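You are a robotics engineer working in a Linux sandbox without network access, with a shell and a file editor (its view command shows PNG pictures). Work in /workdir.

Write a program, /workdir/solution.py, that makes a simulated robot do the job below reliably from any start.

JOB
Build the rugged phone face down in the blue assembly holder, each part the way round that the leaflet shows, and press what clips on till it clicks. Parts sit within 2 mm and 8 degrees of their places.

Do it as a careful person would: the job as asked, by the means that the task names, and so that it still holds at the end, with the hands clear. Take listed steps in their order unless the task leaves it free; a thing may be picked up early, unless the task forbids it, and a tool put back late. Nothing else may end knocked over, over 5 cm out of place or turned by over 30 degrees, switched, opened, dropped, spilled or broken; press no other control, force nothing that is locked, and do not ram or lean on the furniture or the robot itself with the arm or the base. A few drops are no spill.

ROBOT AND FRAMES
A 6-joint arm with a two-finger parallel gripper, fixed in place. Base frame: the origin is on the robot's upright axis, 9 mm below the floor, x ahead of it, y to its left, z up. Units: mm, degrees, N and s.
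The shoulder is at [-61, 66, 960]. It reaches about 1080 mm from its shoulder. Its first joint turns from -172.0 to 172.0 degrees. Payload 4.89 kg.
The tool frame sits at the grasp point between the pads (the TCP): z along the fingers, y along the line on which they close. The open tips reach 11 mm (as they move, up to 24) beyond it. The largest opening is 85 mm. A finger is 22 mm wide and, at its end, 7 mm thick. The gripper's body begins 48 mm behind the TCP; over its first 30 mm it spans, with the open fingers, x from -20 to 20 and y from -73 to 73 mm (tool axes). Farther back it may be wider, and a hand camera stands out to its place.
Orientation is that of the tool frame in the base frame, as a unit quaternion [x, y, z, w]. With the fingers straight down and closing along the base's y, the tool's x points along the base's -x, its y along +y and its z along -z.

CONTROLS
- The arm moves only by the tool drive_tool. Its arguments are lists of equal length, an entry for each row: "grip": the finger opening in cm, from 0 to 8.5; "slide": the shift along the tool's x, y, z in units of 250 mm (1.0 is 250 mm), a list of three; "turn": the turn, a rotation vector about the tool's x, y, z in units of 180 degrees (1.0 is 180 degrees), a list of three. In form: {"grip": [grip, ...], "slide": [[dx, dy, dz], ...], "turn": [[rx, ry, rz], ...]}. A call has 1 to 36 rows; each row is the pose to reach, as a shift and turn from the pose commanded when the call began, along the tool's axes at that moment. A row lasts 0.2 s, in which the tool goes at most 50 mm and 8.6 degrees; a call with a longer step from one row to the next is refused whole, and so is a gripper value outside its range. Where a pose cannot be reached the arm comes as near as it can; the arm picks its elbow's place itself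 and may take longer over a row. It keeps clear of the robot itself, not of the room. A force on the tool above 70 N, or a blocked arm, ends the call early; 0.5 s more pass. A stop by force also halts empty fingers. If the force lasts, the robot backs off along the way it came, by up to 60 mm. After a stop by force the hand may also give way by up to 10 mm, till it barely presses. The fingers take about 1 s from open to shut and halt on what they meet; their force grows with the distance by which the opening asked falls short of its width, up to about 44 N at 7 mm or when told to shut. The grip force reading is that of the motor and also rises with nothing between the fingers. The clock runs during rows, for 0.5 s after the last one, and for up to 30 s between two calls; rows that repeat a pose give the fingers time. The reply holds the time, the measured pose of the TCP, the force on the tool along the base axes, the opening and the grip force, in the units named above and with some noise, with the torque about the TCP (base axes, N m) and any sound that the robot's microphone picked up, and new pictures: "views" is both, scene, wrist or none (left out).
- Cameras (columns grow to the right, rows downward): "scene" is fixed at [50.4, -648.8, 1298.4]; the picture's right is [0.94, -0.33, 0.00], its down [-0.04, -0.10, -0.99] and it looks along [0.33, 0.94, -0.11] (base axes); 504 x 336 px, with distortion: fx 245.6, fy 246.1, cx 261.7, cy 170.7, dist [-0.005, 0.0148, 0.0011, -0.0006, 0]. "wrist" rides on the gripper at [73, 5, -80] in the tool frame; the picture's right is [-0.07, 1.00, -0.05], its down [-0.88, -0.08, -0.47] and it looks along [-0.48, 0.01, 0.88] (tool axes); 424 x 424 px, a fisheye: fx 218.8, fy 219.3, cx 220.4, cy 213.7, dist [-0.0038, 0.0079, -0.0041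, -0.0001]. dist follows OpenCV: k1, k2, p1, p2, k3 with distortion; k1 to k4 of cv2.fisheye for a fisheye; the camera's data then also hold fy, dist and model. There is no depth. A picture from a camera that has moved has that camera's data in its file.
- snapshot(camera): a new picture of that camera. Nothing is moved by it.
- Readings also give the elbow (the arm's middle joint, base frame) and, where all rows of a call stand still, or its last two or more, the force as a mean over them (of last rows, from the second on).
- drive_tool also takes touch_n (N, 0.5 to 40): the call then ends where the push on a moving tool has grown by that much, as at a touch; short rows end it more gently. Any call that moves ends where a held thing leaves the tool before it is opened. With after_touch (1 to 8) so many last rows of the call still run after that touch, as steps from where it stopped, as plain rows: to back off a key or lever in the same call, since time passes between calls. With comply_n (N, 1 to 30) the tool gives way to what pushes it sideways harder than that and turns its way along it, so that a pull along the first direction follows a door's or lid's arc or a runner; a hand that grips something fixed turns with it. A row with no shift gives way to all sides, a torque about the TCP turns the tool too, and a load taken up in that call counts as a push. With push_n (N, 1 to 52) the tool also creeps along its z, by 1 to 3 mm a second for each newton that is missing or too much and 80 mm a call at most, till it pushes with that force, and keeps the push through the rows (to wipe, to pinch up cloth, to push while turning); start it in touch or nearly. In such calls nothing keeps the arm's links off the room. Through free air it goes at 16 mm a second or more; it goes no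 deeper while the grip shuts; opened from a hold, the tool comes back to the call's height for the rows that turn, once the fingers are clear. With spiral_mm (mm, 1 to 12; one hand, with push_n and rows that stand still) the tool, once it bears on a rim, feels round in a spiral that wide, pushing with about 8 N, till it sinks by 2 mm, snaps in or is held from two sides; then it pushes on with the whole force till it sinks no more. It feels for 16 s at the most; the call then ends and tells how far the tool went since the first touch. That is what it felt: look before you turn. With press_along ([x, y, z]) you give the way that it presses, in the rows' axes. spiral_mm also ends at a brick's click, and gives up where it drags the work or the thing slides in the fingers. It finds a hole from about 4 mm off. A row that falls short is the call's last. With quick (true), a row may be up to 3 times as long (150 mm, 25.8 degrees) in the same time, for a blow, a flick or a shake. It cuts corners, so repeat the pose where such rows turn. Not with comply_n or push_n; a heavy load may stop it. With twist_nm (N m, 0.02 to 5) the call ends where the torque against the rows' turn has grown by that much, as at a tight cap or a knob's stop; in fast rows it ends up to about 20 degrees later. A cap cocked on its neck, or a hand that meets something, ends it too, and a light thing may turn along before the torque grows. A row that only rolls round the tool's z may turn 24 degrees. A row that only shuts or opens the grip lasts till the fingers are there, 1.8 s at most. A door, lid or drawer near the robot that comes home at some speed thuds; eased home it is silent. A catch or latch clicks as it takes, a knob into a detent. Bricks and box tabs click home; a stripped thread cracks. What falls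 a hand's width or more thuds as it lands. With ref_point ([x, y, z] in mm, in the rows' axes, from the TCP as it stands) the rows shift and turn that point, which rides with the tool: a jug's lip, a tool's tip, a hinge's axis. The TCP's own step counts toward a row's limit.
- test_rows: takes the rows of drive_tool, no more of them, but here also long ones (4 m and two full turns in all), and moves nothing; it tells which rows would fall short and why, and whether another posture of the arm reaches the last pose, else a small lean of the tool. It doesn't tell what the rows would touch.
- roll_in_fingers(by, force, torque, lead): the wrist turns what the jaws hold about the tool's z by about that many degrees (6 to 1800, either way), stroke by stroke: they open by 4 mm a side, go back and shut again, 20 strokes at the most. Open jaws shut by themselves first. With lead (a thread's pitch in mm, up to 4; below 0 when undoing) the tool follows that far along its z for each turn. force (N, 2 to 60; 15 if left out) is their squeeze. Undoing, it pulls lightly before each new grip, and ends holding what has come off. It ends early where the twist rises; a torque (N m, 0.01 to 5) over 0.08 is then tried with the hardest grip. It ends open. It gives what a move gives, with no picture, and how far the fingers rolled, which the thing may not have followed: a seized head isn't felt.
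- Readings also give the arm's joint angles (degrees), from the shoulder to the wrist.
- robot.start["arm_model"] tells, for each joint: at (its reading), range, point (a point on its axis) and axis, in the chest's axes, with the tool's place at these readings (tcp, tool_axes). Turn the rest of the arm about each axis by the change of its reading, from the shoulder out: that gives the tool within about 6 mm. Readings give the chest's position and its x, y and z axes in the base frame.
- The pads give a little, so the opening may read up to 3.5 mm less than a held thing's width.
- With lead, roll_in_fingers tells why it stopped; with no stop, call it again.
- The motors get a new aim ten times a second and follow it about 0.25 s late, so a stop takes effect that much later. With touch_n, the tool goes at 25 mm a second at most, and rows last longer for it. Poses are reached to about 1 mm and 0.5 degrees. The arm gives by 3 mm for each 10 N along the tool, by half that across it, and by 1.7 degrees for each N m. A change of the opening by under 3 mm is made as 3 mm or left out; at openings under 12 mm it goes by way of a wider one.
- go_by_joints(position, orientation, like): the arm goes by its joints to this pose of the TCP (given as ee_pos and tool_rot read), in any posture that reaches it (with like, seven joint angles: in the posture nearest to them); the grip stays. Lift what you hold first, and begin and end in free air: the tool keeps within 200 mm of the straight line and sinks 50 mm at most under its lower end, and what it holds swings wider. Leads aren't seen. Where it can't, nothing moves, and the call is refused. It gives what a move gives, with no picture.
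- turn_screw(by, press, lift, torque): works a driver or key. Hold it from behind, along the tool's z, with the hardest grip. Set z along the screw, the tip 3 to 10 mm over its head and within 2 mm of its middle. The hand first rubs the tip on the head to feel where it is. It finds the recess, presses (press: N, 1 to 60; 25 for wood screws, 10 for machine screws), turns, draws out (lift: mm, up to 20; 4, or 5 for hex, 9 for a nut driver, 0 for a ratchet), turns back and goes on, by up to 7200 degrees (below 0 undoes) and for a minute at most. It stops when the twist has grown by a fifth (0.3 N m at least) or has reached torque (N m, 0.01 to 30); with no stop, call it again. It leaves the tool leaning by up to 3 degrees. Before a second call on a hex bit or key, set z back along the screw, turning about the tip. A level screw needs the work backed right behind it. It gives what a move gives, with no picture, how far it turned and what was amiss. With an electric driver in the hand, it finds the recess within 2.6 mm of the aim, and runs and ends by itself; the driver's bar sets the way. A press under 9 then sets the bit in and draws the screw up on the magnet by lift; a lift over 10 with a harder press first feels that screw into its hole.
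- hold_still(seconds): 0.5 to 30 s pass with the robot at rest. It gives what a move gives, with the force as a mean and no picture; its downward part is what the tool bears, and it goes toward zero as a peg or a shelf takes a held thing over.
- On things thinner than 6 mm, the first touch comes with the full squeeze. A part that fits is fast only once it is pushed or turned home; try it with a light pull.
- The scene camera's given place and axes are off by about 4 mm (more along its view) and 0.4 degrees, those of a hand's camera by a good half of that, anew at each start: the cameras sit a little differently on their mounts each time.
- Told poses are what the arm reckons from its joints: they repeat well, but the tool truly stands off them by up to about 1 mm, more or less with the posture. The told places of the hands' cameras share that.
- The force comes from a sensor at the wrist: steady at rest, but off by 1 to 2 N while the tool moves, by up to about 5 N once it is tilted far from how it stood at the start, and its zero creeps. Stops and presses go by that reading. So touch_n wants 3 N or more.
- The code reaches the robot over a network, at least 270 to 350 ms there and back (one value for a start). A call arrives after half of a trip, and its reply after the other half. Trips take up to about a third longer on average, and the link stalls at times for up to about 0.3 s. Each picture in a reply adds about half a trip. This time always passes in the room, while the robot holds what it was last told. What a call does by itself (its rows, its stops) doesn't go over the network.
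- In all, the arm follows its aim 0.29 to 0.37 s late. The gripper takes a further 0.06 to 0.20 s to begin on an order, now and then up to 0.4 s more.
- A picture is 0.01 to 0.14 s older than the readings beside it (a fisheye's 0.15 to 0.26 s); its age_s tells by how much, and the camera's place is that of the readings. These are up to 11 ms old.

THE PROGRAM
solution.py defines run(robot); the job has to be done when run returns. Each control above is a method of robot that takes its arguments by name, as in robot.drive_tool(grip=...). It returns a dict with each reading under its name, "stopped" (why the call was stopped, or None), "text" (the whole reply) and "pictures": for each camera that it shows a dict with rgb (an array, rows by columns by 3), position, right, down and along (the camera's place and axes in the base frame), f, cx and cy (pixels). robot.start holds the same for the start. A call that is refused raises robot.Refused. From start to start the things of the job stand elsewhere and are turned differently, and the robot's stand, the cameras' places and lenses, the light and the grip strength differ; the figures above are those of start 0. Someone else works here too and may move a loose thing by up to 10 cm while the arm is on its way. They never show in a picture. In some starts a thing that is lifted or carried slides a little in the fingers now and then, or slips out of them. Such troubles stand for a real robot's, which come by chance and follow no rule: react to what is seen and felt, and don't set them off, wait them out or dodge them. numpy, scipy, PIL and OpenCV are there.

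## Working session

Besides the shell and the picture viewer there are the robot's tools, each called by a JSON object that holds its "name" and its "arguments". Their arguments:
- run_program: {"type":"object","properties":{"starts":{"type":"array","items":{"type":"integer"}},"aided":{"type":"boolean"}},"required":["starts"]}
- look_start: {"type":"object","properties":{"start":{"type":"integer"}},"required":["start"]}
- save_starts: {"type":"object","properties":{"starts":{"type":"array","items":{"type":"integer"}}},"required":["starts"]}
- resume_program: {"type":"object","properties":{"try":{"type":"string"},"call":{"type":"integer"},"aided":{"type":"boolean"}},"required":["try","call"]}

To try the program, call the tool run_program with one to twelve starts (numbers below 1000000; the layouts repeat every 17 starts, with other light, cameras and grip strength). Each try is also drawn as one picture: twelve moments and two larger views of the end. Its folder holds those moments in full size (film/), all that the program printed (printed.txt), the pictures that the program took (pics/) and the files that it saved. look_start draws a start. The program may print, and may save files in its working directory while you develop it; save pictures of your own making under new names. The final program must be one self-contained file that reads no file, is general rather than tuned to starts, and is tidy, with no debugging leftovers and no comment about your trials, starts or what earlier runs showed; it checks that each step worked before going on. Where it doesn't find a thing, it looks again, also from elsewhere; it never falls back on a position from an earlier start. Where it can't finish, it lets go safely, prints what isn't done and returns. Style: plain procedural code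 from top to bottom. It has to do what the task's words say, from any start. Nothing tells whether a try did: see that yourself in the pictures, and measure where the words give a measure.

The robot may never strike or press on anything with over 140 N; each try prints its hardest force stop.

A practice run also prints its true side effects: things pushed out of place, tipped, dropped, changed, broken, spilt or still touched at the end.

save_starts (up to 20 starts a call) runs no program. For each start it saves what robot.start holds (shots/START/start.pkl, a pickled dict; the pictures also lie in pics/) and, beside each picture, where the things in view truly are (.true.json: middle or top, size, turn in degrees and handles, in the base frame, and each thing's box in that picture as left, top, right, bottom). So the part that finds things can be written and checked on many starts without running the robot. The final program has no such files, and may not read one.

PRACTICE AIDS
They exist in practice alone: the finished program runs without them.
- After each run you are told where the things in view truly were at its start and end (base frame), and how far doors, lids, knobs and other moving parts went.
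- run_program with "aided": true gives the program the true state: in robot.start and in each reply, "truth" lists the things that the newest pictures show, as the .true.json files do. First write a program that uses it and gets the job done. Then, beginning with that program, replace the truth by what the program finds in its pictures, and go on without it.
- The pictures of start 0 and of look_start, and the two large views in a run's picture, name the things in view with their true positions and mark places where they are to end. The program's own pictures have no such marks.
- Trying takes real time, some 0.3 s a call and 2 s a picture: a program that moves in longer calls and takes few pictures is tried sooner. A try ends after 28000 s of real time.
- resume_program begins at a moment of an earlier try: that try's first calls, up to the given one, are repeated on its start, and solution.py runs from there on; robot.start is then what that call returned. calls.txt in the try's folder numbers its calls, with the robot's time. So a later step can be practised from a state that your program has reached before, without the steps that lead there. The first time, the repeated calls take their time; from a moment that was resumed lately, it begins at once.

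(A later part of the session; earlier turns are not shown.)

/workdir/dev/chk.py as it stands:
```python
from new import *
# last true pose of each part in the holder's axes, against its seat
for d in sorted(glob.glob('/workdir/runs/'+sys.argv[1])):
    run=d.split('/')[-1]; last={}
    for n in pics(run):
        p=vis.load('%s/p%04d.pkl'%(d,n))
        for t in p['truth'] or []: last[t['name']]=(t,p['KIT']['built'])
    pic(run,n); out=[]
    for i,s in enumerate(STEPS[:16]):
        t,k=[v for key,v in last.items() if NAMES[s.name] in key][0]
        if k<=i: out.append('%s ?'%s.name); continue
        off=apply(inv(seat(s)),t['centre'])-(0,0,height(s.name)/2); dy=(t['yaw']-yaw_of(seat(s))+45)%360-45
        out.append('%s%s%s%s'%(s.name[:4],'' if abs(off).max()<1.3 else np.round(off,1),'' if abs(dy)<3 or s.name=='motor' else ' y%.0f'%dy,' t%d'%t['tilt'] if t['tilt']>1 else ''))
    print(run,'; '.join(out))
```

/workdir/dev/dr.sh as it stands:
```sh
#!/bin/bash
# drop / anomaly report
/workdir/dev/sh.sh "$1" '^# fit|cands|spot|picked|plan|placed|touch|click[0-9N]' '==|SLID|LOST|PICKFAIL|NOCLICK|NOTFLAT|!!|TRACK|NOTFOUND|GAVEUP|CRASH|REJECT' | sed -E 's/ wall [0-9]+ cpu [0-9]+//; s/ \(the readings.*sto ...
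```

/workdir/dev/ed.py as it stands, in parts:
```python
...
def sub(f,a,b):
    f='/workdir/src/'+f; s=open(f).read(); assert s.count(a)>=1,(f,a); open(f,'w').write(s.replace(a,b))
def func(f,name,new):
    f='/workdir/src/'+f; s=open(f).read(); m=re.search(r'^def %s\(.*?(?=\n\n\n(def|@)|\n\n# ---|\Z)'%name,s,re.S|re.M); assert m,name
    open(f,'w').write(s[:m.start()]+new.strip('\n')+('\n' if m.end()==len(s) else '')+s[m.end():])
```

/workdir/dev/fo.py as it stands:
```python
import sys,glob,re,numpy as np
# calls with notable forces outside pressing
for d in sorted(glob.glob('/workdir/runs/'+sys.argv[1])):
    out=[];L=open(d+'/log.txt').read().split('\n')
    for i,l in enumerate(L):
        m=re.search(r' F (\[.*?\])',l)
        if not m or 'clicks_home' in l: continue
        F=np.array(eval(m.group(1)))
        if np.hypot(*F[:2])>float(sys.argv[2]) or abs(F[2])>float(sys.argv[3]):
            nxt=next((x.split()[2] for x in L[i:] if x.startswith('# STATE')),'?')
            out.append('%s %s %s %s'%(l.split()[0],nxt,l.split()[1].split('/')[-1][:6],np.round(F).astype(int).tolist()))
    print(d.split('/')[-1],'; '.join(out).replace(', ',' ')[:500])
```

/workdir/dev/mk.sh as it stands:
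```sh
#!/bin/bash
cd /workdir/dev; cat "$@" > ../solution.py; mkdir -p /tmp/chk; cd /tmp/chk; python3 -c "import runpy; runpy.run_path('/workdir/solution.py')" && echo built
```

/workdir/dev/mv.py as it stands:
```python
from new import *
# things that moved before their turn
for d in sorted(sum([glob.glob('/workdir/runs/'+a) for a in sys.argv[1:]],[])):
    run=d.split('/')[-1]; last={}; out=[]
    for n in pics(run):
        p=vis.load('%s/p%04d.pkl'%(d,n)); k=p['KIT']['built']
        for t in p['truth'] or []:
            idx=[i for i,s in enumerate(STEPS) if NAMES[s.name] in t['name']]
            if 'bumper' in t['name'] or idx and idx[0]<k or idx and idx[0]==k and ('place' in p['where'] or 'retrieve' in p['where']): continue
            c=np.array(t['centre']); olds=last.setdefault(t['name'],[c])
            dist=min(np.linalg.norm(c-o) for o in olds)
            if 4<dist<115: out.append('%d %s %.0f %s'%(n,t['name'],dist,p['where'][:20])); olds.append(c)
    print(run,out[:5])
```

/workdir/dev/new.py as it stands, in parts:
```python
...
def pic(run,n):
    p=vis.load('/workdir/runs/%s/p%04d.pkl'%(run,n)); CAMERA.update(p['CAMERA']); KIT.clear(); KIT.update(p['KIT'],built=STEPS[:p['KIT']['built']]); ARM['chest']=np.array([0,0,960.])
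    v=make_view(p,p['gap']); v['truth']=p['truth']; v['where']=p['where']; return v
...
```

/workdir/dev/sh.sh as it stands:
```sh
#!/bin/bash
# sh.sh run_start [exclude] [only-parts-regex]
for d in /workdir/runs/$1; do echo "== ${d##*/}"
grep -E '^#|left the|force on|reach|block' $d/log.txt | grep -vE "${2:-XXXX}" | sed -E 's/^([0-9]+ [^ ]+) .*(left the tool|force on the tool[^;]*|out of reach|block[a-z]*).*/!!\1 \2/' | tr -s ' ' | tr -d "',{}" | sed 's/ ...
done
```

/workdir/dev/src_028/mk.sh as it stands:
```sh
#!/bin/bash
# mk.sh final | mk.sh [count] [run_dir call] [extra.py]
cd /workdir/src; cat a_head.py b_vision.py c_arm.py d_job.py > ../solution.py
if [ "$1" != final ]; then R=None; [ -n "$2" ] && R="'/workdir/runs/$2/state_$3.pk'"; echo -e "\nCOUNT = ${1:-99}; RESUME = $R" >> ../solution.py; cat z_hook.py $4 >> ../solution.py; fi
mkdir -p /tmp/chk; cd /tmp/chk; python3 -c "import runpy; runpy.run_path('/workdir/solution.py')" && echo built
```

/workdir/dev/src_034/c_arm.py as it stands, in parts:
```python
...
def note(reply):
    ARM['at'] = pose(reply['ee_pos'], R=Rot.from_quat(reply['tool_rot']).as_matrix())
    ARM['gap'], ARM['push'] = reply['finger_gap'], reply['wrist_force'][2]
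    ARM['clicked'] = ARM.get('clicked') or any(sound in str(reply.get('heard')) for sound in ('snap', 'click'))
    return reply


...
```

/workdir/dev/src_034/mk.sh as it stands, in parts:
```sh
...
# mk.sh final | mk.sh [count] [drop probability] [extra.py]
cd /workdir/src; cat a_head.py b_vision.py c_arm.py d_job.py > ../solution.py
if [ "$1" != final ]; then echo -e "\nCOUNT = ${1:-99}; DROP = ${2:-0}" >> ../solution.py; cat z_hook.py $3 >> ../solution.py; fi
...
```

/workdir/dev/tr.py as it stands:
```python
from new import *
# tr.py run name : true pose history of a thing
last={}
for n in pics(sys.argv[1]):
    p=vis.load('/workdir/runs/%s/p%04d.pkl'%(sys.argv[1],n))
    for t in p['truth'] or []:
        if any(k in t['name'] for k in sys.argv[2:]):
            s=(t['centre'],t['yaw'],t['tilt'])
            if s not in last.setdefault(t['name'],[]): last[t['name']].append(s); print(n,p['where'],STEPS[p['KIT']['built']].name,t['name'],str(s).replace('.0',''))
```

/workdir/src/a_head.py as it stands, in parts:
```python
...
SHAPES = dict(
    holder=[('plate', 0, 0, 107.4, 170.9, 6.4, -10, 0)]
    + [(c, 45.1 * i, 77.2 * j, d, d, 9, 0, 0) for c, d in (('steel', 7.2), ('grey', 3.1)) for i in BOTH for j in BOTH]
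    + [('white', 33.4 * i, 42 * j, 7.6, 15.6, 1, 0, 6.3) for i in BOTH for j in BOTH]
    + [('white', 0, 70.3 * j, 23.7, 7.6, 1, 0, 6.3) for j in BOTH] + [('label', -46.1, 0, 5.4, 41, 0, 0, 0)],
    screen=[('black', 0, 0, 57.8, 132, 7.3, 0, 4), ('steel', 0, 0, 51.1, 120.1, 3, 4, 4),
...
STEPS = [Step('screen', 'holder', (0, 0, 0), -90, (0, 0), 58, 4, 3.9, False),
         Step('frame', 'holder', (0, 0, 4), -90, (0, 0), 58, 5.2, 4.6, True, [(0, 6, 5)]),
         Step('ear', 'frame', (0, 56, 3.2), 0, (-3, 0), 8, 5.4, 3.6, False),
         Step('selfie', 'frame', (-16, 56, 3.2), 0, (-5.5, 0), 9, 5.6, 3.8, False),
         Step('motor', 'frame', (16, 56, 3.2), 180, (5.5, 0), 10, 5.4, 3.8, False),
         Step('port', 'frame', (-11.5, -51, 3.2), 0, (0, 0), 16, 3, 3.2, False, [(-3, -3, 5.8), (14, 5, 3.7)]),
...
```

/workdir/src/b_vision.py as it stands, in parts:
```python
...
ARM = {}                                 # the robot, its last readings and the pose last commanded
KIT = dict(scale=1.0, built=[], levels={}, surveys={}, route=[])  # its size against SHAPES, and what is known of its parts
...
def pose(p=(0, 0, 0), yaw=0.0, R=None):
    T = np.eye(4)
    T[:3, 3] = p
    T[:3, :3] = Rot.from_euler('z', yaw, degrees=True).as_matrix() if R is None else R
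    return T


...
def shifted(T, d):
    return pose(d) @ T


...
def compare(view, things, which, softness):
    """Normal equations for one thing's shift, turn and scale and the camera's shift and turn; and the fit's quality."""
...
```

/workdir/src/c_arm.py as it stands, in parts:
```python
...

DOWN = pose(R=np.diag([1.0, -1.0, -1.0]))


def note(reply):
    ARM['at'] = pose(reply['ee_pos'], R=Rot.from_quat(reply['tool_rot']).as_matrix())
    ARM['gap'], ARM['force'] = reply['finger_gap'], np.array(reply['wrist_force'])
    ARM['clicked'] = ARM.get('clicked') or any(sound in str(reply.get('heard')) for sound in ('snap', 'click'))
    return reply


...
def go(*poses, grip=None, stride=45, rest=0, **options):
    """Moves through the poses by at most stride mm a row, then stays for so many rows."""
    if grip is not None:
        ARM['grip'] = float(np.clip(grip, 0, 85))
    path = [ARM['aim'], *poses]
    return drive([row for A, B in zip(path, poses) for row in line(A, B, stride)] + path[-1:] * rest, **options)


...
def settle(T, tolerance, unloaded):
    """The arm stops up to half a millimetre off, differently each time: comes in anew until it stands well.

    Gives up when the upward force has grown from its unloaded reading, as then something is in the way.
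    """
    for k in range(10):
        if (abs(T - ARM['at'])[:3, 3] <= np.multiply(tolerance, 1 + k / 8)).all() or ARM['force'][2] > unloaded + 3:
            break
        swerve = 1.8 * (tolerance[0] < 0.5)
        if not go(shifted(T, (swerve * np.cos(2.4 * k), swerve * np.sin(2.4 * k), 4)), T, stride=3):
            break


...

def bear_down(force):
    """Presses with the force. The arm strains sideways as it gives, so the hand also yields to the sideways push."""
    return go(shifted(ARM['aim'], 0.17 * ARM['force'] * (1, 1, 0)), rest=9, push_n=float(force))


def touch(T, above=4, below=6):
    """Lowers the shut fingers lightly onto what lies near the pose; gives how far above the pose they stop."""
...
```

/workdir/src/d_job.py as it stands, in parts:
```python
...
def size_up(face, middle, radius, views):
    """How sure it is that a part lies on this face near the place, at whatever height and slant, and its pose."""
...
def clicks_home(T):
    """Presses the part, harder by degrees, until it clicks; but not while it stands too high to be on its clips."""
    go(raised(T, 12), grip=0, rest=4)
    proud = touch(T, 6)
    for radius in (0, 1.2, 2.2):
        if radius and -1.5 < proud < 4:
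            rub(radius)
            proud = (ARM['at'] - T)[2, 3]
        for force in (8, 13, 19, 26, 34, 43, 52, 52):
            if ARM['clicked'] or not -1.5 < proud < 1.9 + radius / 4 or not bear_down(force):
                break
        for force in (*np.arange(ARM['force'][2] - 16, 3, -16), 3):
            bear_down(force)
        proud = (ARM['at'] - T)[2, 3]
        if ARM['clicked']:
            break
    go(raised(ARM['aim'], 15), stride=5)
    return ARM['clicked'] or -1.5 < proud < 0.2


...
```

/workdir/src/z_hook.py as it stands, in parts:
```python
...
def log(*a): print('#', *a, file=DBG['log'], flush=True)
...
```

```bash
cd /workdir/dev && cat > pr.sh <<'EOF'
#!/bin/bash
# pr.sh run prevpart part : press steps
awk "/STATE $2/{f=1} /STATE $3/{f=0} f && /clicks_home|place /" /workdir/runs/$1/log.txt | grep -vE "push_n': (8|13|19).0}|PIC" | sed -E "s/^([0-9]+) [^ ]*\/?([a-z_]{3}) [0-9.]+ /\1 /; s/gap.*(heard).*/\1/; s/gap.*//; s/[{}',]//g; s/push_n: ([0-9]+)[0-9.]*/p\1/" | tr '\n' ';' | cut -c1-${4:-1800}; echo
EOF
chmod +x pr.sh; for s in 5 9 16 11; do ./pr.sh 035_start$s screen frame; done; ./dr.sh 035_start11
```

```text
112 touch_n: 3 [722.9 423.5 770.7] F [0.9 0.0 0.3] ;113 p1 [722.0 423.3 770.7] F [1.14 -0.15 1.45] ;116  [727.8 424.3 789.6] F [0.84 -0.86 -0.79] ;117  [728.2 424.2 783.4] F [0.4 -0.7 -0.2] ;118 touch_n: 3 [728.2 424.1 778.8] F [1.3 -0.4 0.5] ;122 p26 [728.9 424.5 777.9] F [-4.44 -0.66 25.88] ;123 p34 [728.7 424.6 777.8] F [-4.09 -2.74 33.31] ;124 p43 [728.7 424.6 777.7] F [-7.51 -2.08 42.76] ;125 p52 [728.3 424.3 776.6] F [-6.59 -1.46 51.04] heard;126 p36 [728.3 424.3 776.7] F [0.47 -0.45 36.85] ;127 p20 [725.6 422.5 777.4] F [-0.43 -0.97 20.93] ;128 p4 [724.0 421.6 777.3] F [2.28 0.14 5.27] ;129 p3 [724.1 421.7 777.3] F [1.05 -0.3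 3.34] ;130  [723.8 421.5 790.8] F [0.7 -0.5 -0.7] ;

115 touch_n: 3 [771.7 328.4 772.9] F [-0.4 -0.8 0.8] ;116 p1 [771.7 328.4 772.9] F [-0.27 -0.8 0.98] ;119  [776.4 327.9 791.6] F [-0.66 -0.86 -0.32] ;120  [776.6 327.9 785.5] F [-0.4 -0.4 0.4] ;121 touch_n: 3 [776.6 327.8 780.6] F [-0.2 -0.9 0.5] ;125 p26 [776.6 327.7 779.9] F [-3.22 -0.76 25.59] ;126 p34 [776.6 327.8 779.7] F [-6.12 -1.52 33.54] ;127 p43 [776.3 327.7 779.5] F [-5.36 -1.25 42.53] ;128 p52 [775.9 327.7 778.6] F [-7.05 -0.82 51.04] heard;129 p34 [775.9 327.6 778.8] F [2.03 0.79 34.46] ;130 p18 [773.4 326.6 779.3] F [-1.97 -1.27 19.49] ;131 p3 [772.3 326.3 779.5] F [1.08 -0.39 4.25] ;132  [772.2 326.2 792.3] F [-0.4 -1.0 -0.5] ;

111 touch_n: 3 [679.1 411.7 783.2] F [-0.4 0.8 1.4] ;112 p1 [679.2 411.7 783.3] F [0.04 0.41 1.15] ;115  [684.2 411.9 801.7] F [0.45 -0.13 -0.21] ;116  [684.3 412.0 795.7] F [0.3 0.5 0.3] ;117 touch_n: 3 [684.7 411.7 791.3] F [0.2 -0.2 0.8] ;121 p26 [684.8 412.5 790.3] F [-4.35 -1.67 25.47] ;122 p34 [684.5 412.6 790.1] F [-4.54 -3.11 33.69] ;123 p43 [684.0 412.3 789.4] F [-5.88 -2.14 42.17] heard;124 p26 [683.5 412.0 789.6] F [-0.32 -0.38 27.34] ;125 p10 [682.0 411.1 790.0] F [-0.1 0.32 10.98] ;126 p3 [681.5 410.8 790.2] F [1.75 1.08 3.69] ;127  [680.7 410.9 803.0] F [0.7 0.2 -0.2] ;

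243 touch_n: 3 [695.9 380.8 765.8] F [0.1 0.0 0.4] ;244 p1 [695.9 380.8 765.8] F [-0.08 0.14 0.9] ;247  [701.4 380.5 783.9] F [-0.35 0.13 -0.6] ;248  [701.4 380.5 778.1] F [0.1 0.3 0.0] ;249 touch_n: 3 [701.3 380.5 773.3] F [-0.1 0.3 0.9] ;253 p26 [701.7 381.0 772.9] F [-4.76 -1.3 25.66] ;254 p34 [701.5 381.0 772.7] F [-3.15 -0.57 33.52] ;255 p43 [701.4 381.4 772.3] F [-6.01 -1.61 42.79] ;256 p52 [701.0 380.6 771.3] F [-9.02 -2.44 51.24] heard;257 p35 [701.0 380.6 771.4] F [1.13 -0.2 35.59] ;258 p19 [698.8 380.0 771.9] F [-1.02 -0.61 21.0] ;259 p3 [697.3 379.9 772.2] F [0.49 -0.03 5.03] ;260 p3 [697.3 379.9 772.3] F [0.0 0.28 2.93] ;261  [696.9 379.5 785.6] F [-0.4 0.6 -1.2] ;

== 035_start11
!!86 drop; U.09; U.85; @118 TRACK screen(-5 13 6) t0/0 err1; Rs270 0 0 c0.02; @129 ASIDE; U.86; @139 TRACK screen(-71 345 3) t0/0 err1; screen 164
!!176 drop; U.25; U.79; @208 TRACK frame(-14 64 -4) t14/13 err1; Rs270 0 0 c0.10; @217 ASIDE; U.77; @227 TRACK frame(-75 263 2) t0/0 err1; frame 261
```

```bash
cd /workdir/dev && python3 - <<'EOF'
import sys; sys.path.insert(0,'/workdir/dev')
from ed import *
sub('c_arm.py',"ARM['gap'], ARM['force'] = reply['finger_gap'], np.array(reply['wrist_force'])","ARM['gap'], ARM['push'] = reply['finger_gap'], reply['wrist_force'][2]")
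func('c_arm.py','bear_down','''
def bear_down(force):
    """Presses with the force. Under load the arm spreads outward, so the hand is drawn in by as much."""
    outward = ARM['aim'][:3, 3] * (1, 1, 0) / np.hypot(*ARM['aim'][:2, 3])
    return go(shifted(ARM['aim'], SPREAD * (ARM['push'] - force) * outward), stride=0.55, rest=8, push_n=force)
''')
sub('c_arm.py',"DOWN = pose(R=np.diag([1.0, -1.0, -1.0]))\n","DOWN = pose(R=np.diag([1.0, -1.0, -1.0]))\nSPREAD = 0.11  # how far the hand gives outward for each newton that it presses down\n")
sub('c_arm.py',"ARM['force'][2]","ARM['push']")
sub('d_job.py',"""        for force in (*np.arange(ARM['force'][2] - 16, 3, -16), 3):
            bear_down(force)
""","        bear_down(3)\n")
sub('d_job.py',"ARM['force'][2]","ARM['push']")
sub('d_job.py',"43, 52, 52)","43, 52)")
EOF
../src/mk.sh 99 0
```

```text
built
```

{"name": "run_program", "arguments": {"starts": [103,106,110,115,116,107,111,113], "aided": true}}

```text
start 103: the program ran to its end; ended at 1575 s after 750 calls; force stops 0; side effects: none; picture: runs/036_start103/film.png
truly, at the start (base frame, mm): touch screen module middle [614.0, 736.0, 752.0], turned -78.0 degrees; logic board middle [747.0, 765.0, 752.0], turned 86.0 degrees; ringer speaker middle [788.0, 156.0, 754.0], turned -82.0 degrees; green port board middle [716.0, 307.0, 754.0], turned -82.0 degrees; rugged phone battery middle [763.0, 679.0, 753.0], turned -78.0 degrees; metal mid frame middle [631.0, 652.0, 753.0], turned -78.0 degrees; copper shield can middle [833.0, 215.0, 754.0], turned 87.0 degrees; orange link strip middle [780.0, 596.0, 753.0], turned -78.0 degrees; orange back shell middle [648.0, 569.0, 755.0], turned -78.0 degrees; black lens guard middle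 [728.0, 228.0, 754.0], turned -82.0 degrees; square microscope column middle [700.0, 25.0, 762.0], turned -85.0 degrees; module board middle [752.0, 231.0, 744.0], turned -82.0 degrees; black column foot middle [638.0, -90.0, 762.0], turned -85.0 degrees; stand parts board middle [757.0, -43.0, 745.0], turned -85.0 degrees; white focus mount middle [758.0, -79.0, 769.0], turned -85.0 degrees
truly, at the end (base frame, mm): metal mid frame middle [732.0, 450.0, 754.0], turned -85.0 degrees; orange back shell middle [732.0, 450.0, 761.0], turned -84.0 degrees; black lens guard middle [769.0, 461.0, 767.0], turned 95.0 degrees; black rubber bumper middle [675.0, 464.0, 767.0], turned -108.0 degrees; black rubber bumper middle [679.0, 425.0, 767.0], turned 98.0 degrees; black rubber bumper middle [784.0, 475.0, 767.0], turned -57.0 degrees; black rubber bumper middle [788.0, 436.0, 767.0], turned -76.0 degrees; leaflet middle [1018.0, 469.0, 874.0], turned -98.0 degrees; module board middle [752.0, 231.0, 744.0], turned -82.0 degrees; phone parts board middle [684.0, 663.0, 747.0], turned -78.0 degrees; square microscope column middle [700.0, 25.0, 762.0], turned -85.0 degrees
The phone is built.

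start 106: the program ran to its end; ended at 1669 s after 765 calls; force stops 0; side effects: none; picture: runs/036_start106/film.png
truly, at the start (base frame, mm): touch screen module middle [561.0, 670.0, 746.0], turned -86.0 degrees; logic board middle [692.0, 679.0, 745.0], turned 105.0 degrees; ringer speaker middle [650.0, 79.0, 748.0], turned -113.0 degrees; rugged phone battery middle [701.0, 593.0, 747.0], turned -86.0 degrees; metal mid frame middle [566.0, 584.0, 746.0], turned -86.0 degrees; copper shield can middle [704.0, 125.0, 747.0], turned -98.0 degrees; orange link strip middle [707.0, 508.0, 746.0], turned -86.0 degrees; orange back shell middle [571.0, 499.0, 749.0], turned -86.0 degrees; black lens guard middle [608.0, 165.0, 747.0], turned -98.0 degrees; phone parts board middle [620.0, 588.0, 741.0], turned -86.0 degrees
truly, at the end (base frame, mm): touch screen module middle [703.0, 358.0, 743.0], turned -89.0 degrees; logic board middle [735.0, 358.0, 749.0], turned -89.0 degrees; ringer speaker middle [653.0, 344.0, 751.0], turned 91.0 degrees; green port board middle [652.0, 369.0, 751.0], turned -89.0 degrees; rugged phone battery middle [701.0, 593.0, 747.0], turned -86.0 degrees; metal mid frame middle [703.0, 358.0, 747.0], turned -89.0 degrees; copper shield can middle [564.0, 590.0, 746.0], turned -158.0 degrees; orange link strip middle [706.0, 508.0, 746.0], turned -86.0 degrees; orange back shell middle [571.0, 499.0, 749.0], turned -86.0 degrees; black lens guard middle [608.0, 165.0, 747.0], turned -98.0 degrees; phone parts board middle [620.0, 588.0, 741.0], turned -86.0 degrees
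Not built in: shield, battery, link, shell, guard, bumper, bumper, bumper, bumper

start 110: the program ran to its end; ended at 1493 s after 726 calls; force stops 0; side effects: none; picture: runs/036_start110/film.png
truly, at the start (base frame, mm): touch screen module middle [676.0, 523.0, 750.0], turned -91.0 degrees; logic board middle [809.0, 524.0, 749.0], turned -95.0 degrees; ringer speaker middle [666.0, -75.0, 750.0], turned 70.0 degrees; rugged phone battery middle [811.0, 435.0, 751.0], turned -91.0 degrees; metal mid frame middle [675.0, 437.0, 750.0], turned -91.0 degrees; orange back shell middle [674.0, 350.0, 753.0], turned -91.0 degrees; black lens guard middle [676.0, 20.0, 750.0], turned -131.0 degrees
truly, at the end (base frame, mm): orange back shell middle [766.0, 212.0, 759.0], turned -95.0 degrees; black lens guard middle [806.0, 215.0, 764.0], turned -95.0 degrees; black rubber bumper middle [712.0, 236.0, 765.0], turned 100.0 degrees; black rubber bumper middle [709.0, 197.0, 765.0], turned -135.0 degrees; black rubber bumper middle [823.0, 227.0, 765.0], turned -135.0 degrees; black rubber bumper middle [820.0, 187.0, 765.0], turned -101.0 degrees; leaflet middle [987.0, 98.0, 862.0], turned -93.0 degrees; module board middle [695.0, 4.0, 741.0], turned -131.0 degrees; phone parts board middle [729.0, 436.0, 745.0], turned -91.0 degrees; square microscope column middle [654.0, -192.0, 763.0], turned -95.0 degrees
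The phone is built.

start 115: the program ran to its end; ended at 1512 s after 742 calls; force stops 0; side effects: none; picture: runs/036_start115/film.png
truly, at the start (base frame, mm): touch screen module middle [604.0, 673.0, 753.0], turned -71.0 degrees; logic board middle [723.0, 712.0, 753.0], turned -88.0 degrees; green port board middle [714.0, 230.0, 755.0], turned 103.0 degrees; rugged phone battery middle [752.0, 638.0, 754.0], turned -71.0 degrees; metal mid frame middle [630.0, 596.0, 754.0], turned -71.0 degrees; orange link strip middle [778.0, 562.0, 754.0], turned -71.0 degrees; orange back shell middle [657.0, 519.0, 756.0], turned -71.0 degrees; black lens guard middle [727.0, 157.0, 755.0], turned -80.0 degrees
truly, at the end (base frame, mm): touch screen module middle [760.0, 394.0, 751.0], turned -84.0 degrees; metal mid frame middle [760.0, 394.0, 755.0], turned -84.0 degrees; orange back shell middle [760.0, 394.0, 762.0], turned -84.0 degrees; black lens guard middle [796.0, 405.0, 767.0], turned 96.0 degrees; black rubber bumper middle [810.0, 419.0, 767.0], turned -97.0 degrees; black rubber bumper middle [709.0, 370.0, 767.0], turned -75.0 degrees; black rubber bumper middle [705.0, 407.0, 767.0], turned -73.0 degrees; black rubber bumper middle [814.0, 382.0, 767.0], turned 110.0 degrees; leaflet middle [1037.0, 296.0, 870.0], turned -99.0 degrees; module board middle [751.0, 161.0, 746.0], turned -80.0 degrees; phone parts board middle [679.0, 613.0, 749.0], turned -71.0 degrees; square microscope column middle [729.0, -27.0, 766.0], turned -84.0 degrees
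The phone is built.

start 116: the program ran to its end; ended at 1415 s after 683 calls; force stops 0; side effects: none; picture: runs/036_start116/film.png
truly, at the start (base frame, mm): touch screen module middle [524.0, 653.0, 755.0], turned -90.0 degrees; logic board middle [652.0, 656.0, 755.0], turned -87.0 degrees; ringer speaker middle [590.0, 103.0, 757.0], turned 93.0 degrees; green port board middle [541.0, 239.0, 757.0], turned 64.0 degrees; rugged phone battery middle [651.0, 573.0, 756.0], turned -90.0 degrees; metal mid frame middle [524.0, 572.0, 756.0], turned -90.0 degrees; orange link strip middle [652.0, 495.0, 756.0], turned -90.0 degrees; orange back shell middle [525.0, 492.0, 758.0], turned -90.0 degrees; black lens guard middle [535.0, 172.0, 757.0], turned -91.0 degrees; square microscope column middle [570.0, -43.0, 766.0], turned -85.0 degrees; black column foot middle [508.0, -160.0, 765.0], turned -85.0 degrees; stand parts board middle [628.0, -111.0, 748.0], turned -85.0 degrees; white focus mount middle [630.0, -148.0, 773.0], turned -85.0 degrees; module board middle [562.0, 172.0, 748.0], turned -91.0 degrees; stereo microscope head middle [746.0, -129.0, 798.0], turned -85.0 degrees; microscope base middle [658.0, -326.0, 750.0], turned -85.0 degrees
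truly, at the end (base frame, mm): orange back shell middle [602.0, 381.0, 763.0], turned -85.0 degrees; black lens guard middle [638.0, 391.0, 768.0], turned -85.0 degrees; black rubber bumper middle [549.0, 395.0, 769.0], turned 94.0 degrees; black rubber bumper middle [655.0, 368.0, 769.0], turned -84.0 degrees; black rubber bumper middle [652.0, 404.0, 769.0], turned -86.0 degrees; black rubber bumper middle [552.0, 358.0, 769.0], turned 98.0 degrees; leaflet middle [870.0, 482.0, 876.0], turned -82.0 degrees; module board middle [562.0, 172.0, 748.0], turned -91.0 degrees; phone parts board middle [575.0, 573.0, 750.0], turned -90.0 degrees; square microscope column middle [570.0, -43.0, 766.0], turned -85.0 degrees
The phone is built.

start 107: the program ran to its end; ended at 1746 s after 818 calls; force stops 0; side effects: none; picture: runs/036_start107/film.png
truly, at the start (base frame, mm): touch screen module middle [593.0, 706.0, 751.0], turned -74.0 degrees; logic board middle [717.0, 741.0, 750.0], turned -74.0 degrees; green port board middle [690.0, 265.0, 752.0], turned -65.0 degrees; rugged phone battery middle [739.0, 662.0, 752.0], turned -74.0 degrees; metal mid frame middle [615.0, 627.0, 751.0], turned -74.0 degrees; orange back shell middle [637.0, 548.0, 754.0], turned -74.0 degrees; black lens guard middle [713.0, 194.0, 751.0], turned -75.0 degrees; module board middle [739.0, 201.0, 743.0], turned -75.0 degrees
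truly, at the end (base frame, mm): logic board middle [753.0, 426.0, 754.0], turned -85.0 degrees; rugged phone battery middle [739.0, 662.0, 752.0], turned -74.0 degrees; metal mid frame middle [723.0, 423.0, 752.0], turned -85.0 degrees; copper shield can middle [619.0, 619.0, 759.0], turned 25.0 degrees; orange link strip middle [761.0, 584.0, 751.0], turned -74.0 degrees; orange back shell middle [637.0, 548.0, 754.0], turned -74.0 degrees; black lens guard middle [712.0, 193.0, 751.0], turned -75.0 degrees; phone parts board middle [665.0, 641.0, 746.0], turned -74.0 degrees; leaflet middle [1009.0, 475.0, 874.0], turned -94.0 degrees
Not built in: shield, battery, link, shell, guard, bumper, bumper, bumper, bumper

start 111: the program ran to its end; ended at 1498 s after 714 calls; force stops 0; side effects: none; picture: runs/036_start111/film.png
truly, at the start (base frame, mm): touch screen module middle [710.0, 601.0, 752.0], turned -91.0 degrees; logic board middle [839.0, 600.0, 752.0], turned 71.0 degrees; rugged phone battery middle [836.0, 517.0, 753.0], turned -91.0 degrees; metal mid frame middle [709.0, 519.0, 753.0], turned -91.0 degrees; orange back shell middle [707.0, 438.0, 755.0], turned -91.0 degrees; black lens guard middle [699.0, 129.0, 753.0], turned -81.0 degrees
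truly, at the end (base frame, mm): orange back shell middle [771.0, 329.0, 761.0], turned -96.0 degrees; black lens guard middle [808.0, 331.0, 766.0], turned 84.0 degrees; black rubber bumper middle [721.0, 353.0, 766.0], turned 99.0 degrees; black rubber bumper middle [825.0, 342.0, 766.0], turned -87.0 degrees; black rubber bumper middle [717.0, 316.0, 766.0], turned -88.0 degrees; black rubber bumper middle [821.0, 304.0, 766.0], turned -65.0 degrees; module board middle [727.0, 134.0, 744.0], turned -81.0 degrees; leaflet middle [1074.0, 326.0, 873.0], turned -83.0 degrees; phone parts board middle [760.0, 519.0, 747.0], turned -91.0 degrees; square microscope column middle [651.0, -76.0, 765.0], turned -96.0 degrees
The phone is built.

start 113: the program ran to its end; ended at 1492 s after 729 calls; force stops 0; side effects: none; picture: runs/036_start113/film.png
truly, at the start (base frame, mm): touch screen module middle [624.0, 725.0, 745.0], turned -92.0 degrees; logic board middle [751.0, 721.0, 744.0], turned 100.0 degrees; ringer speaker middle [700.0, 113.0, 746.0], turned -92.0 degrees; green port board middle [655.0, 271.0, 746.0], turned -92.0 degrees; rugged phone battery middle [751.0, 640.0, 746.0], turned -92.0 degrees; metal mid frame middle [622.0, 643.0, 745.0], turned -92.0 degrees; copper shield can middle [749.0, 167.0, 745.0], turned -70.0 degrees; orange link strip middle [749.0, 560.0, 745.0], turned -92.0 degrees; orange back shell middle [620.0, 561.0, 748.0], turned -92.0 degrees; black lens guard middle [653.0, 193.0, 745.0], turned -92.0 degrees; module board middle [678.0, 192.0, 737.0], turned -92.0 degrees; square microscope column middle [615.0, -31.0, 758.0], turned -91.0 degrees
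truly, at the end (base frame, mm): metal mid frame middle [696.0, 381.0, 746.0], turned -90.0 degrees; orange back shell middle [696.0, 381.0, 753.0], turned -90.0 degrees; black lens guard middle [733.0, 387.0, 758.0], turned -90.0 degrees; black rubber bumper middle [749.0, 361.0, 759.0], turned 68.0 degrees; black rubber bumper middle [643.0, 400.0, 759.0], turned -94.0 degrees; black rubber bumper middle [643.0, 362.0, 759.0], turned -85.0 degrees; black rubber bumper middle [749.0, 399.0, 759.0], turned 107.0 degrees; leaflet middle [943.0, 421.0, 874.0], turned -94.0 degrees; module board middle [678.0, 192.0, 737.0], turned -92.0 degrees; phone parts board middle [674.0, 642.0, 740.0], turned -92.0 degrees; square microscope column middle [615.0, -31.0, 758.0], turned -91.0 degrees
The phone is built.
```

```bash
cd /workdir/dev; ./dr.sh '036*' 1900; for s in 106 107; do python3 tr.py 036_start$s shield | cut -d' ' -f1,7- | tr '\n' ';' | cut -c1-900; echo; done
```

```text
== 036_start103
@493 REJECT; @514 ASIDE; link 544
== 036_start106
!!442 drop; U.20 s.25 t.20; @462 CH 1.00(42 -76 -8); U.87 s.00 t.87; @472 TRACK top(42 -76 -10) t0/180 err1; Rs90 0 4 c0.07; @477 DRAG; U.88 s.00 t.88; @487 TRACK top(56 -77 -10) t0/180 err0; Rs270 -0 -4 c0.05; @501 ASIDE; U.86 s.00 t.86; @511 TRACK top(-136 226 3) t0/180 err0; @523 TIP; U.87 s.00 t.85; @533 TRACK top(-138 231 3) t0/0 err1; @543 TIP; U.23 s.78 t.23; @553 TRACK side(-133 218 3) t0/90 err1; @563 TIP; U.86 s.00 t.87; @573 TRACK top(-139 231 3) t0/180 err0; @583 TIP; U.84 s.00 t.83; @593 TRACK top(-138 231 3) t0/0 err1; @603 TIP; U.16 s.79 t.24; @613 TRACK side(-133 219 3) t0/90 err1; @623 TIP; U.86 s.00 t.86; @633 TRACK top(-139 232 3) t0/180 err0; @644 TIP; U.85 s.00 t.84; @654 TRACK top(-138 231 2) t0/0 err1; @664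 TIP; U.24 s.79 t.24; @674 TRACK side(-133 218 3) t0/90 err1; @684 TIP; U.86 s.00 t.86; @694 TRACK top(-138 231 3) t0/180 err1; @704 TIP; U.85 s.00 t.84; @714 TRACK top(-139 231 3) t0/0 err1; @724 TIP; U.23 s.79 t.23; @734 TRACK side(-134 218 3) t0/90 err1; @744 TIP; U.86 s.29 t.86; @754 TRACK top(-139 232 3) t0/180 err0; @764 TIP; GAVEUP; END
== 036_start107
!!452 drop; U.20 s.20 t.20; @472 CH 1.00(90 -190 -2); U.83 s.00 t.81; @482 TRACK top(91 -190 -4) t0/0 err2; Rs0 0 0 c0.01; @491 ASIDE; U.84 s.39 t.83; @501 TRACK top(-107 204 3) t0/0 err1; @514 TIP; U.14 s.76 t.14; @524 TRACK side(-104 196 3) t0/90 err1; @537 TIP; U.85 s.00 t.85; @547 TRACK top(-109 208 3) t0/180 err1; @560 TIP; U.84 s.00 t.83; @570 TRACK top(-109 208 3) t0/0 err1; @587 TIP; U.13 s.78 t.14; @597 TRACK side(-103 195 3) t0/90 err1; @609 TIP; U.84 s.00 t.84; @619 TRACK top(-110 209 2) t0/180 err1; @631 TIP; U.84 s.00 t.83; @641 TRACK top(-109 209 2) t0/0 err1; @651 TIP; U.12 s.74 t.13; @661 TRACK side(-104 197 3) t0/90 err1; @675 TIP; U.85 s.00 t.85; @685 TRACK top(-109 209 3) t0/180 err1; @697 TIP; U.84 s.00 t.83; @707 TRACK top(-109 209 2) t0/0 err1; @723 TIP; U.12 s.77 t.12; @733 TRACK side(-104 197 2) t0/90 err2; @745 TIP; U.84 s.00 t.85; @755 TRACK top(-110 209 2) t0/180 err1; @769 TIP; U.13 s.78 t.13; @779 TRACK side(-104 196 3) t0/90 err1; @795 TIP; U.84 s.00 t.83; @805 TRACK top(-109 209 3) t0/0 err1; @817 TIP; GAVEUP; END
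== 036_start110
== 036_start111
SLID true [-.8 -1. 1.7] y0 tilt 5; bumper 713
== 036_start113
== 036_start115
== 036_start116
2 ([704, 125, 747], -98, 0);446 ([745, 283, 733], 131, 180);479 ([759, 282, 733], 131, 180);503 ([567, 585, 746], -158, 180);525 ([564, 590, 746], -158, 0);545 ([569, 577, 755], -158, 90);565 ([564, 590, 746], -158, 180);666 ([570, 577, 755], -158, 90);

2 ([826, 198, 751], -75, 0);264 ([825, 198, 751], -75, 0);456 ([813, 233, 745], -78, 0);493 ([615, 627, 751], 26, 0);516 ([618, 619, 759], 25, 90);539 ([613, 632, 751], 26, 180);562 ([613, 631, 751], 25, 0);589 ([619, 618, 759], 25, 90);611 ([612, 632, 751], 26, 180);633 ([613, 632, 751], 25, 0);653 ([618, 620, 759], 25, 90);677 ([613, 632, 751], 25, 180);699 ([613, 632, 751], 26, 0);725 ([619, 620, 759], 25, 90);771 ([619, 619, 759], 25, 90);
```

```bash
cd /workdir/dev && cat > t33.py <<'EOF'
from new import *
import re
cv2.setNumThreads(1)
def marked(name,P,views):
    body, marks = (SHAPES[name][:1], P), (SHAPES[name][1:], P)
    return np.array([(1 - compare(view, [body, marks], 1, 0)[2]) / (1 - compare(view, [marks, body], 0, 0)[2]) for view in views])
for run in ('036_start106','036_start107','033_start13','033_start1','033_start8'):
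    seen={}
    for l in open('/workdir/runs/%s/log.txt'%run):
        m=re.match(r'# @(\d+) TRACK (\w+)\((.*?)\) t\d+/(\d+)',l)
        if not m or 30<int(m.group(4))<150: continue
        n=int(m.group(1)); vs=[pic(run,n-8+2*k) for k in range(5)]; name=STEPS[len(KIT['built'])].name
        key=(name,int(m.group(4))>90); seen[key]=seen.get(key,0)+1
        if seen[key]>(3 if name=='shield' else 1): continue
        M=pose(KIT['holder'][:3,3]+np.array(m.group(3).split(),float)+(0,0,3))
        s,P=size_up(name,M,8,vs); t,_=size_up(name+' on its top',M,8,vs)
        print(run,n,name,m.group(4),'%.3f %.3f'%(s,t),marked(name,P,vs),flush=True)
EOF
python3 t33.py
```

```text
036_start106 472 shield 180 0.867 0.871 [0.96 0.94 0.97 0.97 1.  ]
036_start106 487 shield 180 0.875 0.878 [0.96 0.95 0.95 0.98 0.99]
036_start106 511 shield 180 0.861 0.861 [0.99 1.   0.94 0.96 0.98]
036_start106 533 shield 0 0.868 0.848 [0.7  0.54 0.65 0.52 0.47]
036_start106 593 shield 0 0.844 0.832 [0.71 0.67 0.74 0.61 0.48]
036_start106 654 shield 0 0.850 0.839 [0.75 0.66 0.77 0.59 0.46]
036_start107 482 shield 0 0.827 0.815 [0.49 0.7  0.81 0.59 0.68]
036_start107 501 shield 0 0.843 0.828 [0.69 0.54 0.71 0.76 0.55]
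036_start107 547 shield 180 0.849 0.854 [0.99 0.98 0.95 0.96 1.  ]
036_start107 570 shield 0 0.841 0.827 [0.69 0.72 0.74 0.65 0.59]
036_start107 619 shield 180 0.838 0.843 [0.99 0.97 0.96 0.97 0.98]
036_start107 685 shield 180 0.849 0.854 [0.99 0.97 0.98 0.96 0.99]
033_start13 173 ear 0 0.916 0.260 [0.23 0.27 0.18 0.29 0.26]
033_start13 388 selfie 180 0.551 0.910 [0.84 0.89 0.86 0.82 0.84]
033_start13 434 selfie 0 0.831 0.119 [0.24 0.25 0.17 0.21 0.26]
033_start13 572 port 0 0.858 0.259 [0.17 0.16 0.16 0.12 0.14]
033_start13 767 ringer 180 0.878 0.891 [0.83 0.64 0.89 0.75 0.9 ]
033_start13 807 ringer 0 0.772 0.085 [0.28 0.29 0.21 0.24 0.3 ]
033_start1 174 ear 180 0.739 0.949 [0.53 0.69 0.92 0.89 0.52]
033_start1 234 ear 0 0.921 0.233 [0.25 0.21 0.16 0.22 0.16]
033_start1 305 selfie 0 0.858 0.272 [0.25 0.16 0.26 0.25 0.23]
033_start1 392 motor 0 0.960 0.689 [0.14 0.13 0.19 0.09 0.09]
033_start1 480 port 22 0.773 0.561 [0.37 0.34 0.32 0.29 0.42]
033_start1 996 ringer 0 0.801 0.185 [0.28 0.18 0.13 0.21 0.25]
033_start8 178 ear 0 0.907 0.000 [0.19 0.22 0.19 0.19 0.2 ]
033_start8 335 selfie 180 0.442 0.907 [0.82 0.72 0.91 0.8  0.8 ]
033_start8 395 selfie 0 0.858 0.126 [0.17 0.17 0.26 0.17 0.21]
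033_start8 468 motor 0 0.911 0.738 [0.22 0.23 0.31 0.18 0.14]
033_start8 557 port 165 0.440 0.756 [0.99 0.96 0.98 1.   0.99]
033_start8 823 ringer 0 0.774 0.141 [0.2  0.2  0.17 0.17 0.26]
```

```bash
cd /workdir && wc -l src/*.py && cat src/mk.sh
```

```text
  117 src/a_head.py
  387 src/b_vision.py
  136 src/c_arm.py
  629 src/d_job.py
  114 src/z_hook.py
 1383 total
#!/bin/bash
# mk.sh final | mk.sh [count] [drop probability] [extra.py]
cd /workdir/src; cat a_head.py b_vision.py c_arm.py d_job.py > ../solution.py
if [ "$1" != final ]; then echo -e "\nCOUNT = ${1:-99}; DROP = ${2:-0}" >> ../solution.py; cat z_hook.py $3 >> ../solution.py; fi
mkdir -p /tmp/chk; cd /tmp/chk; python3 -c "import runpy; runpy.run_path('/workdir/solution.py')" && echo built
```

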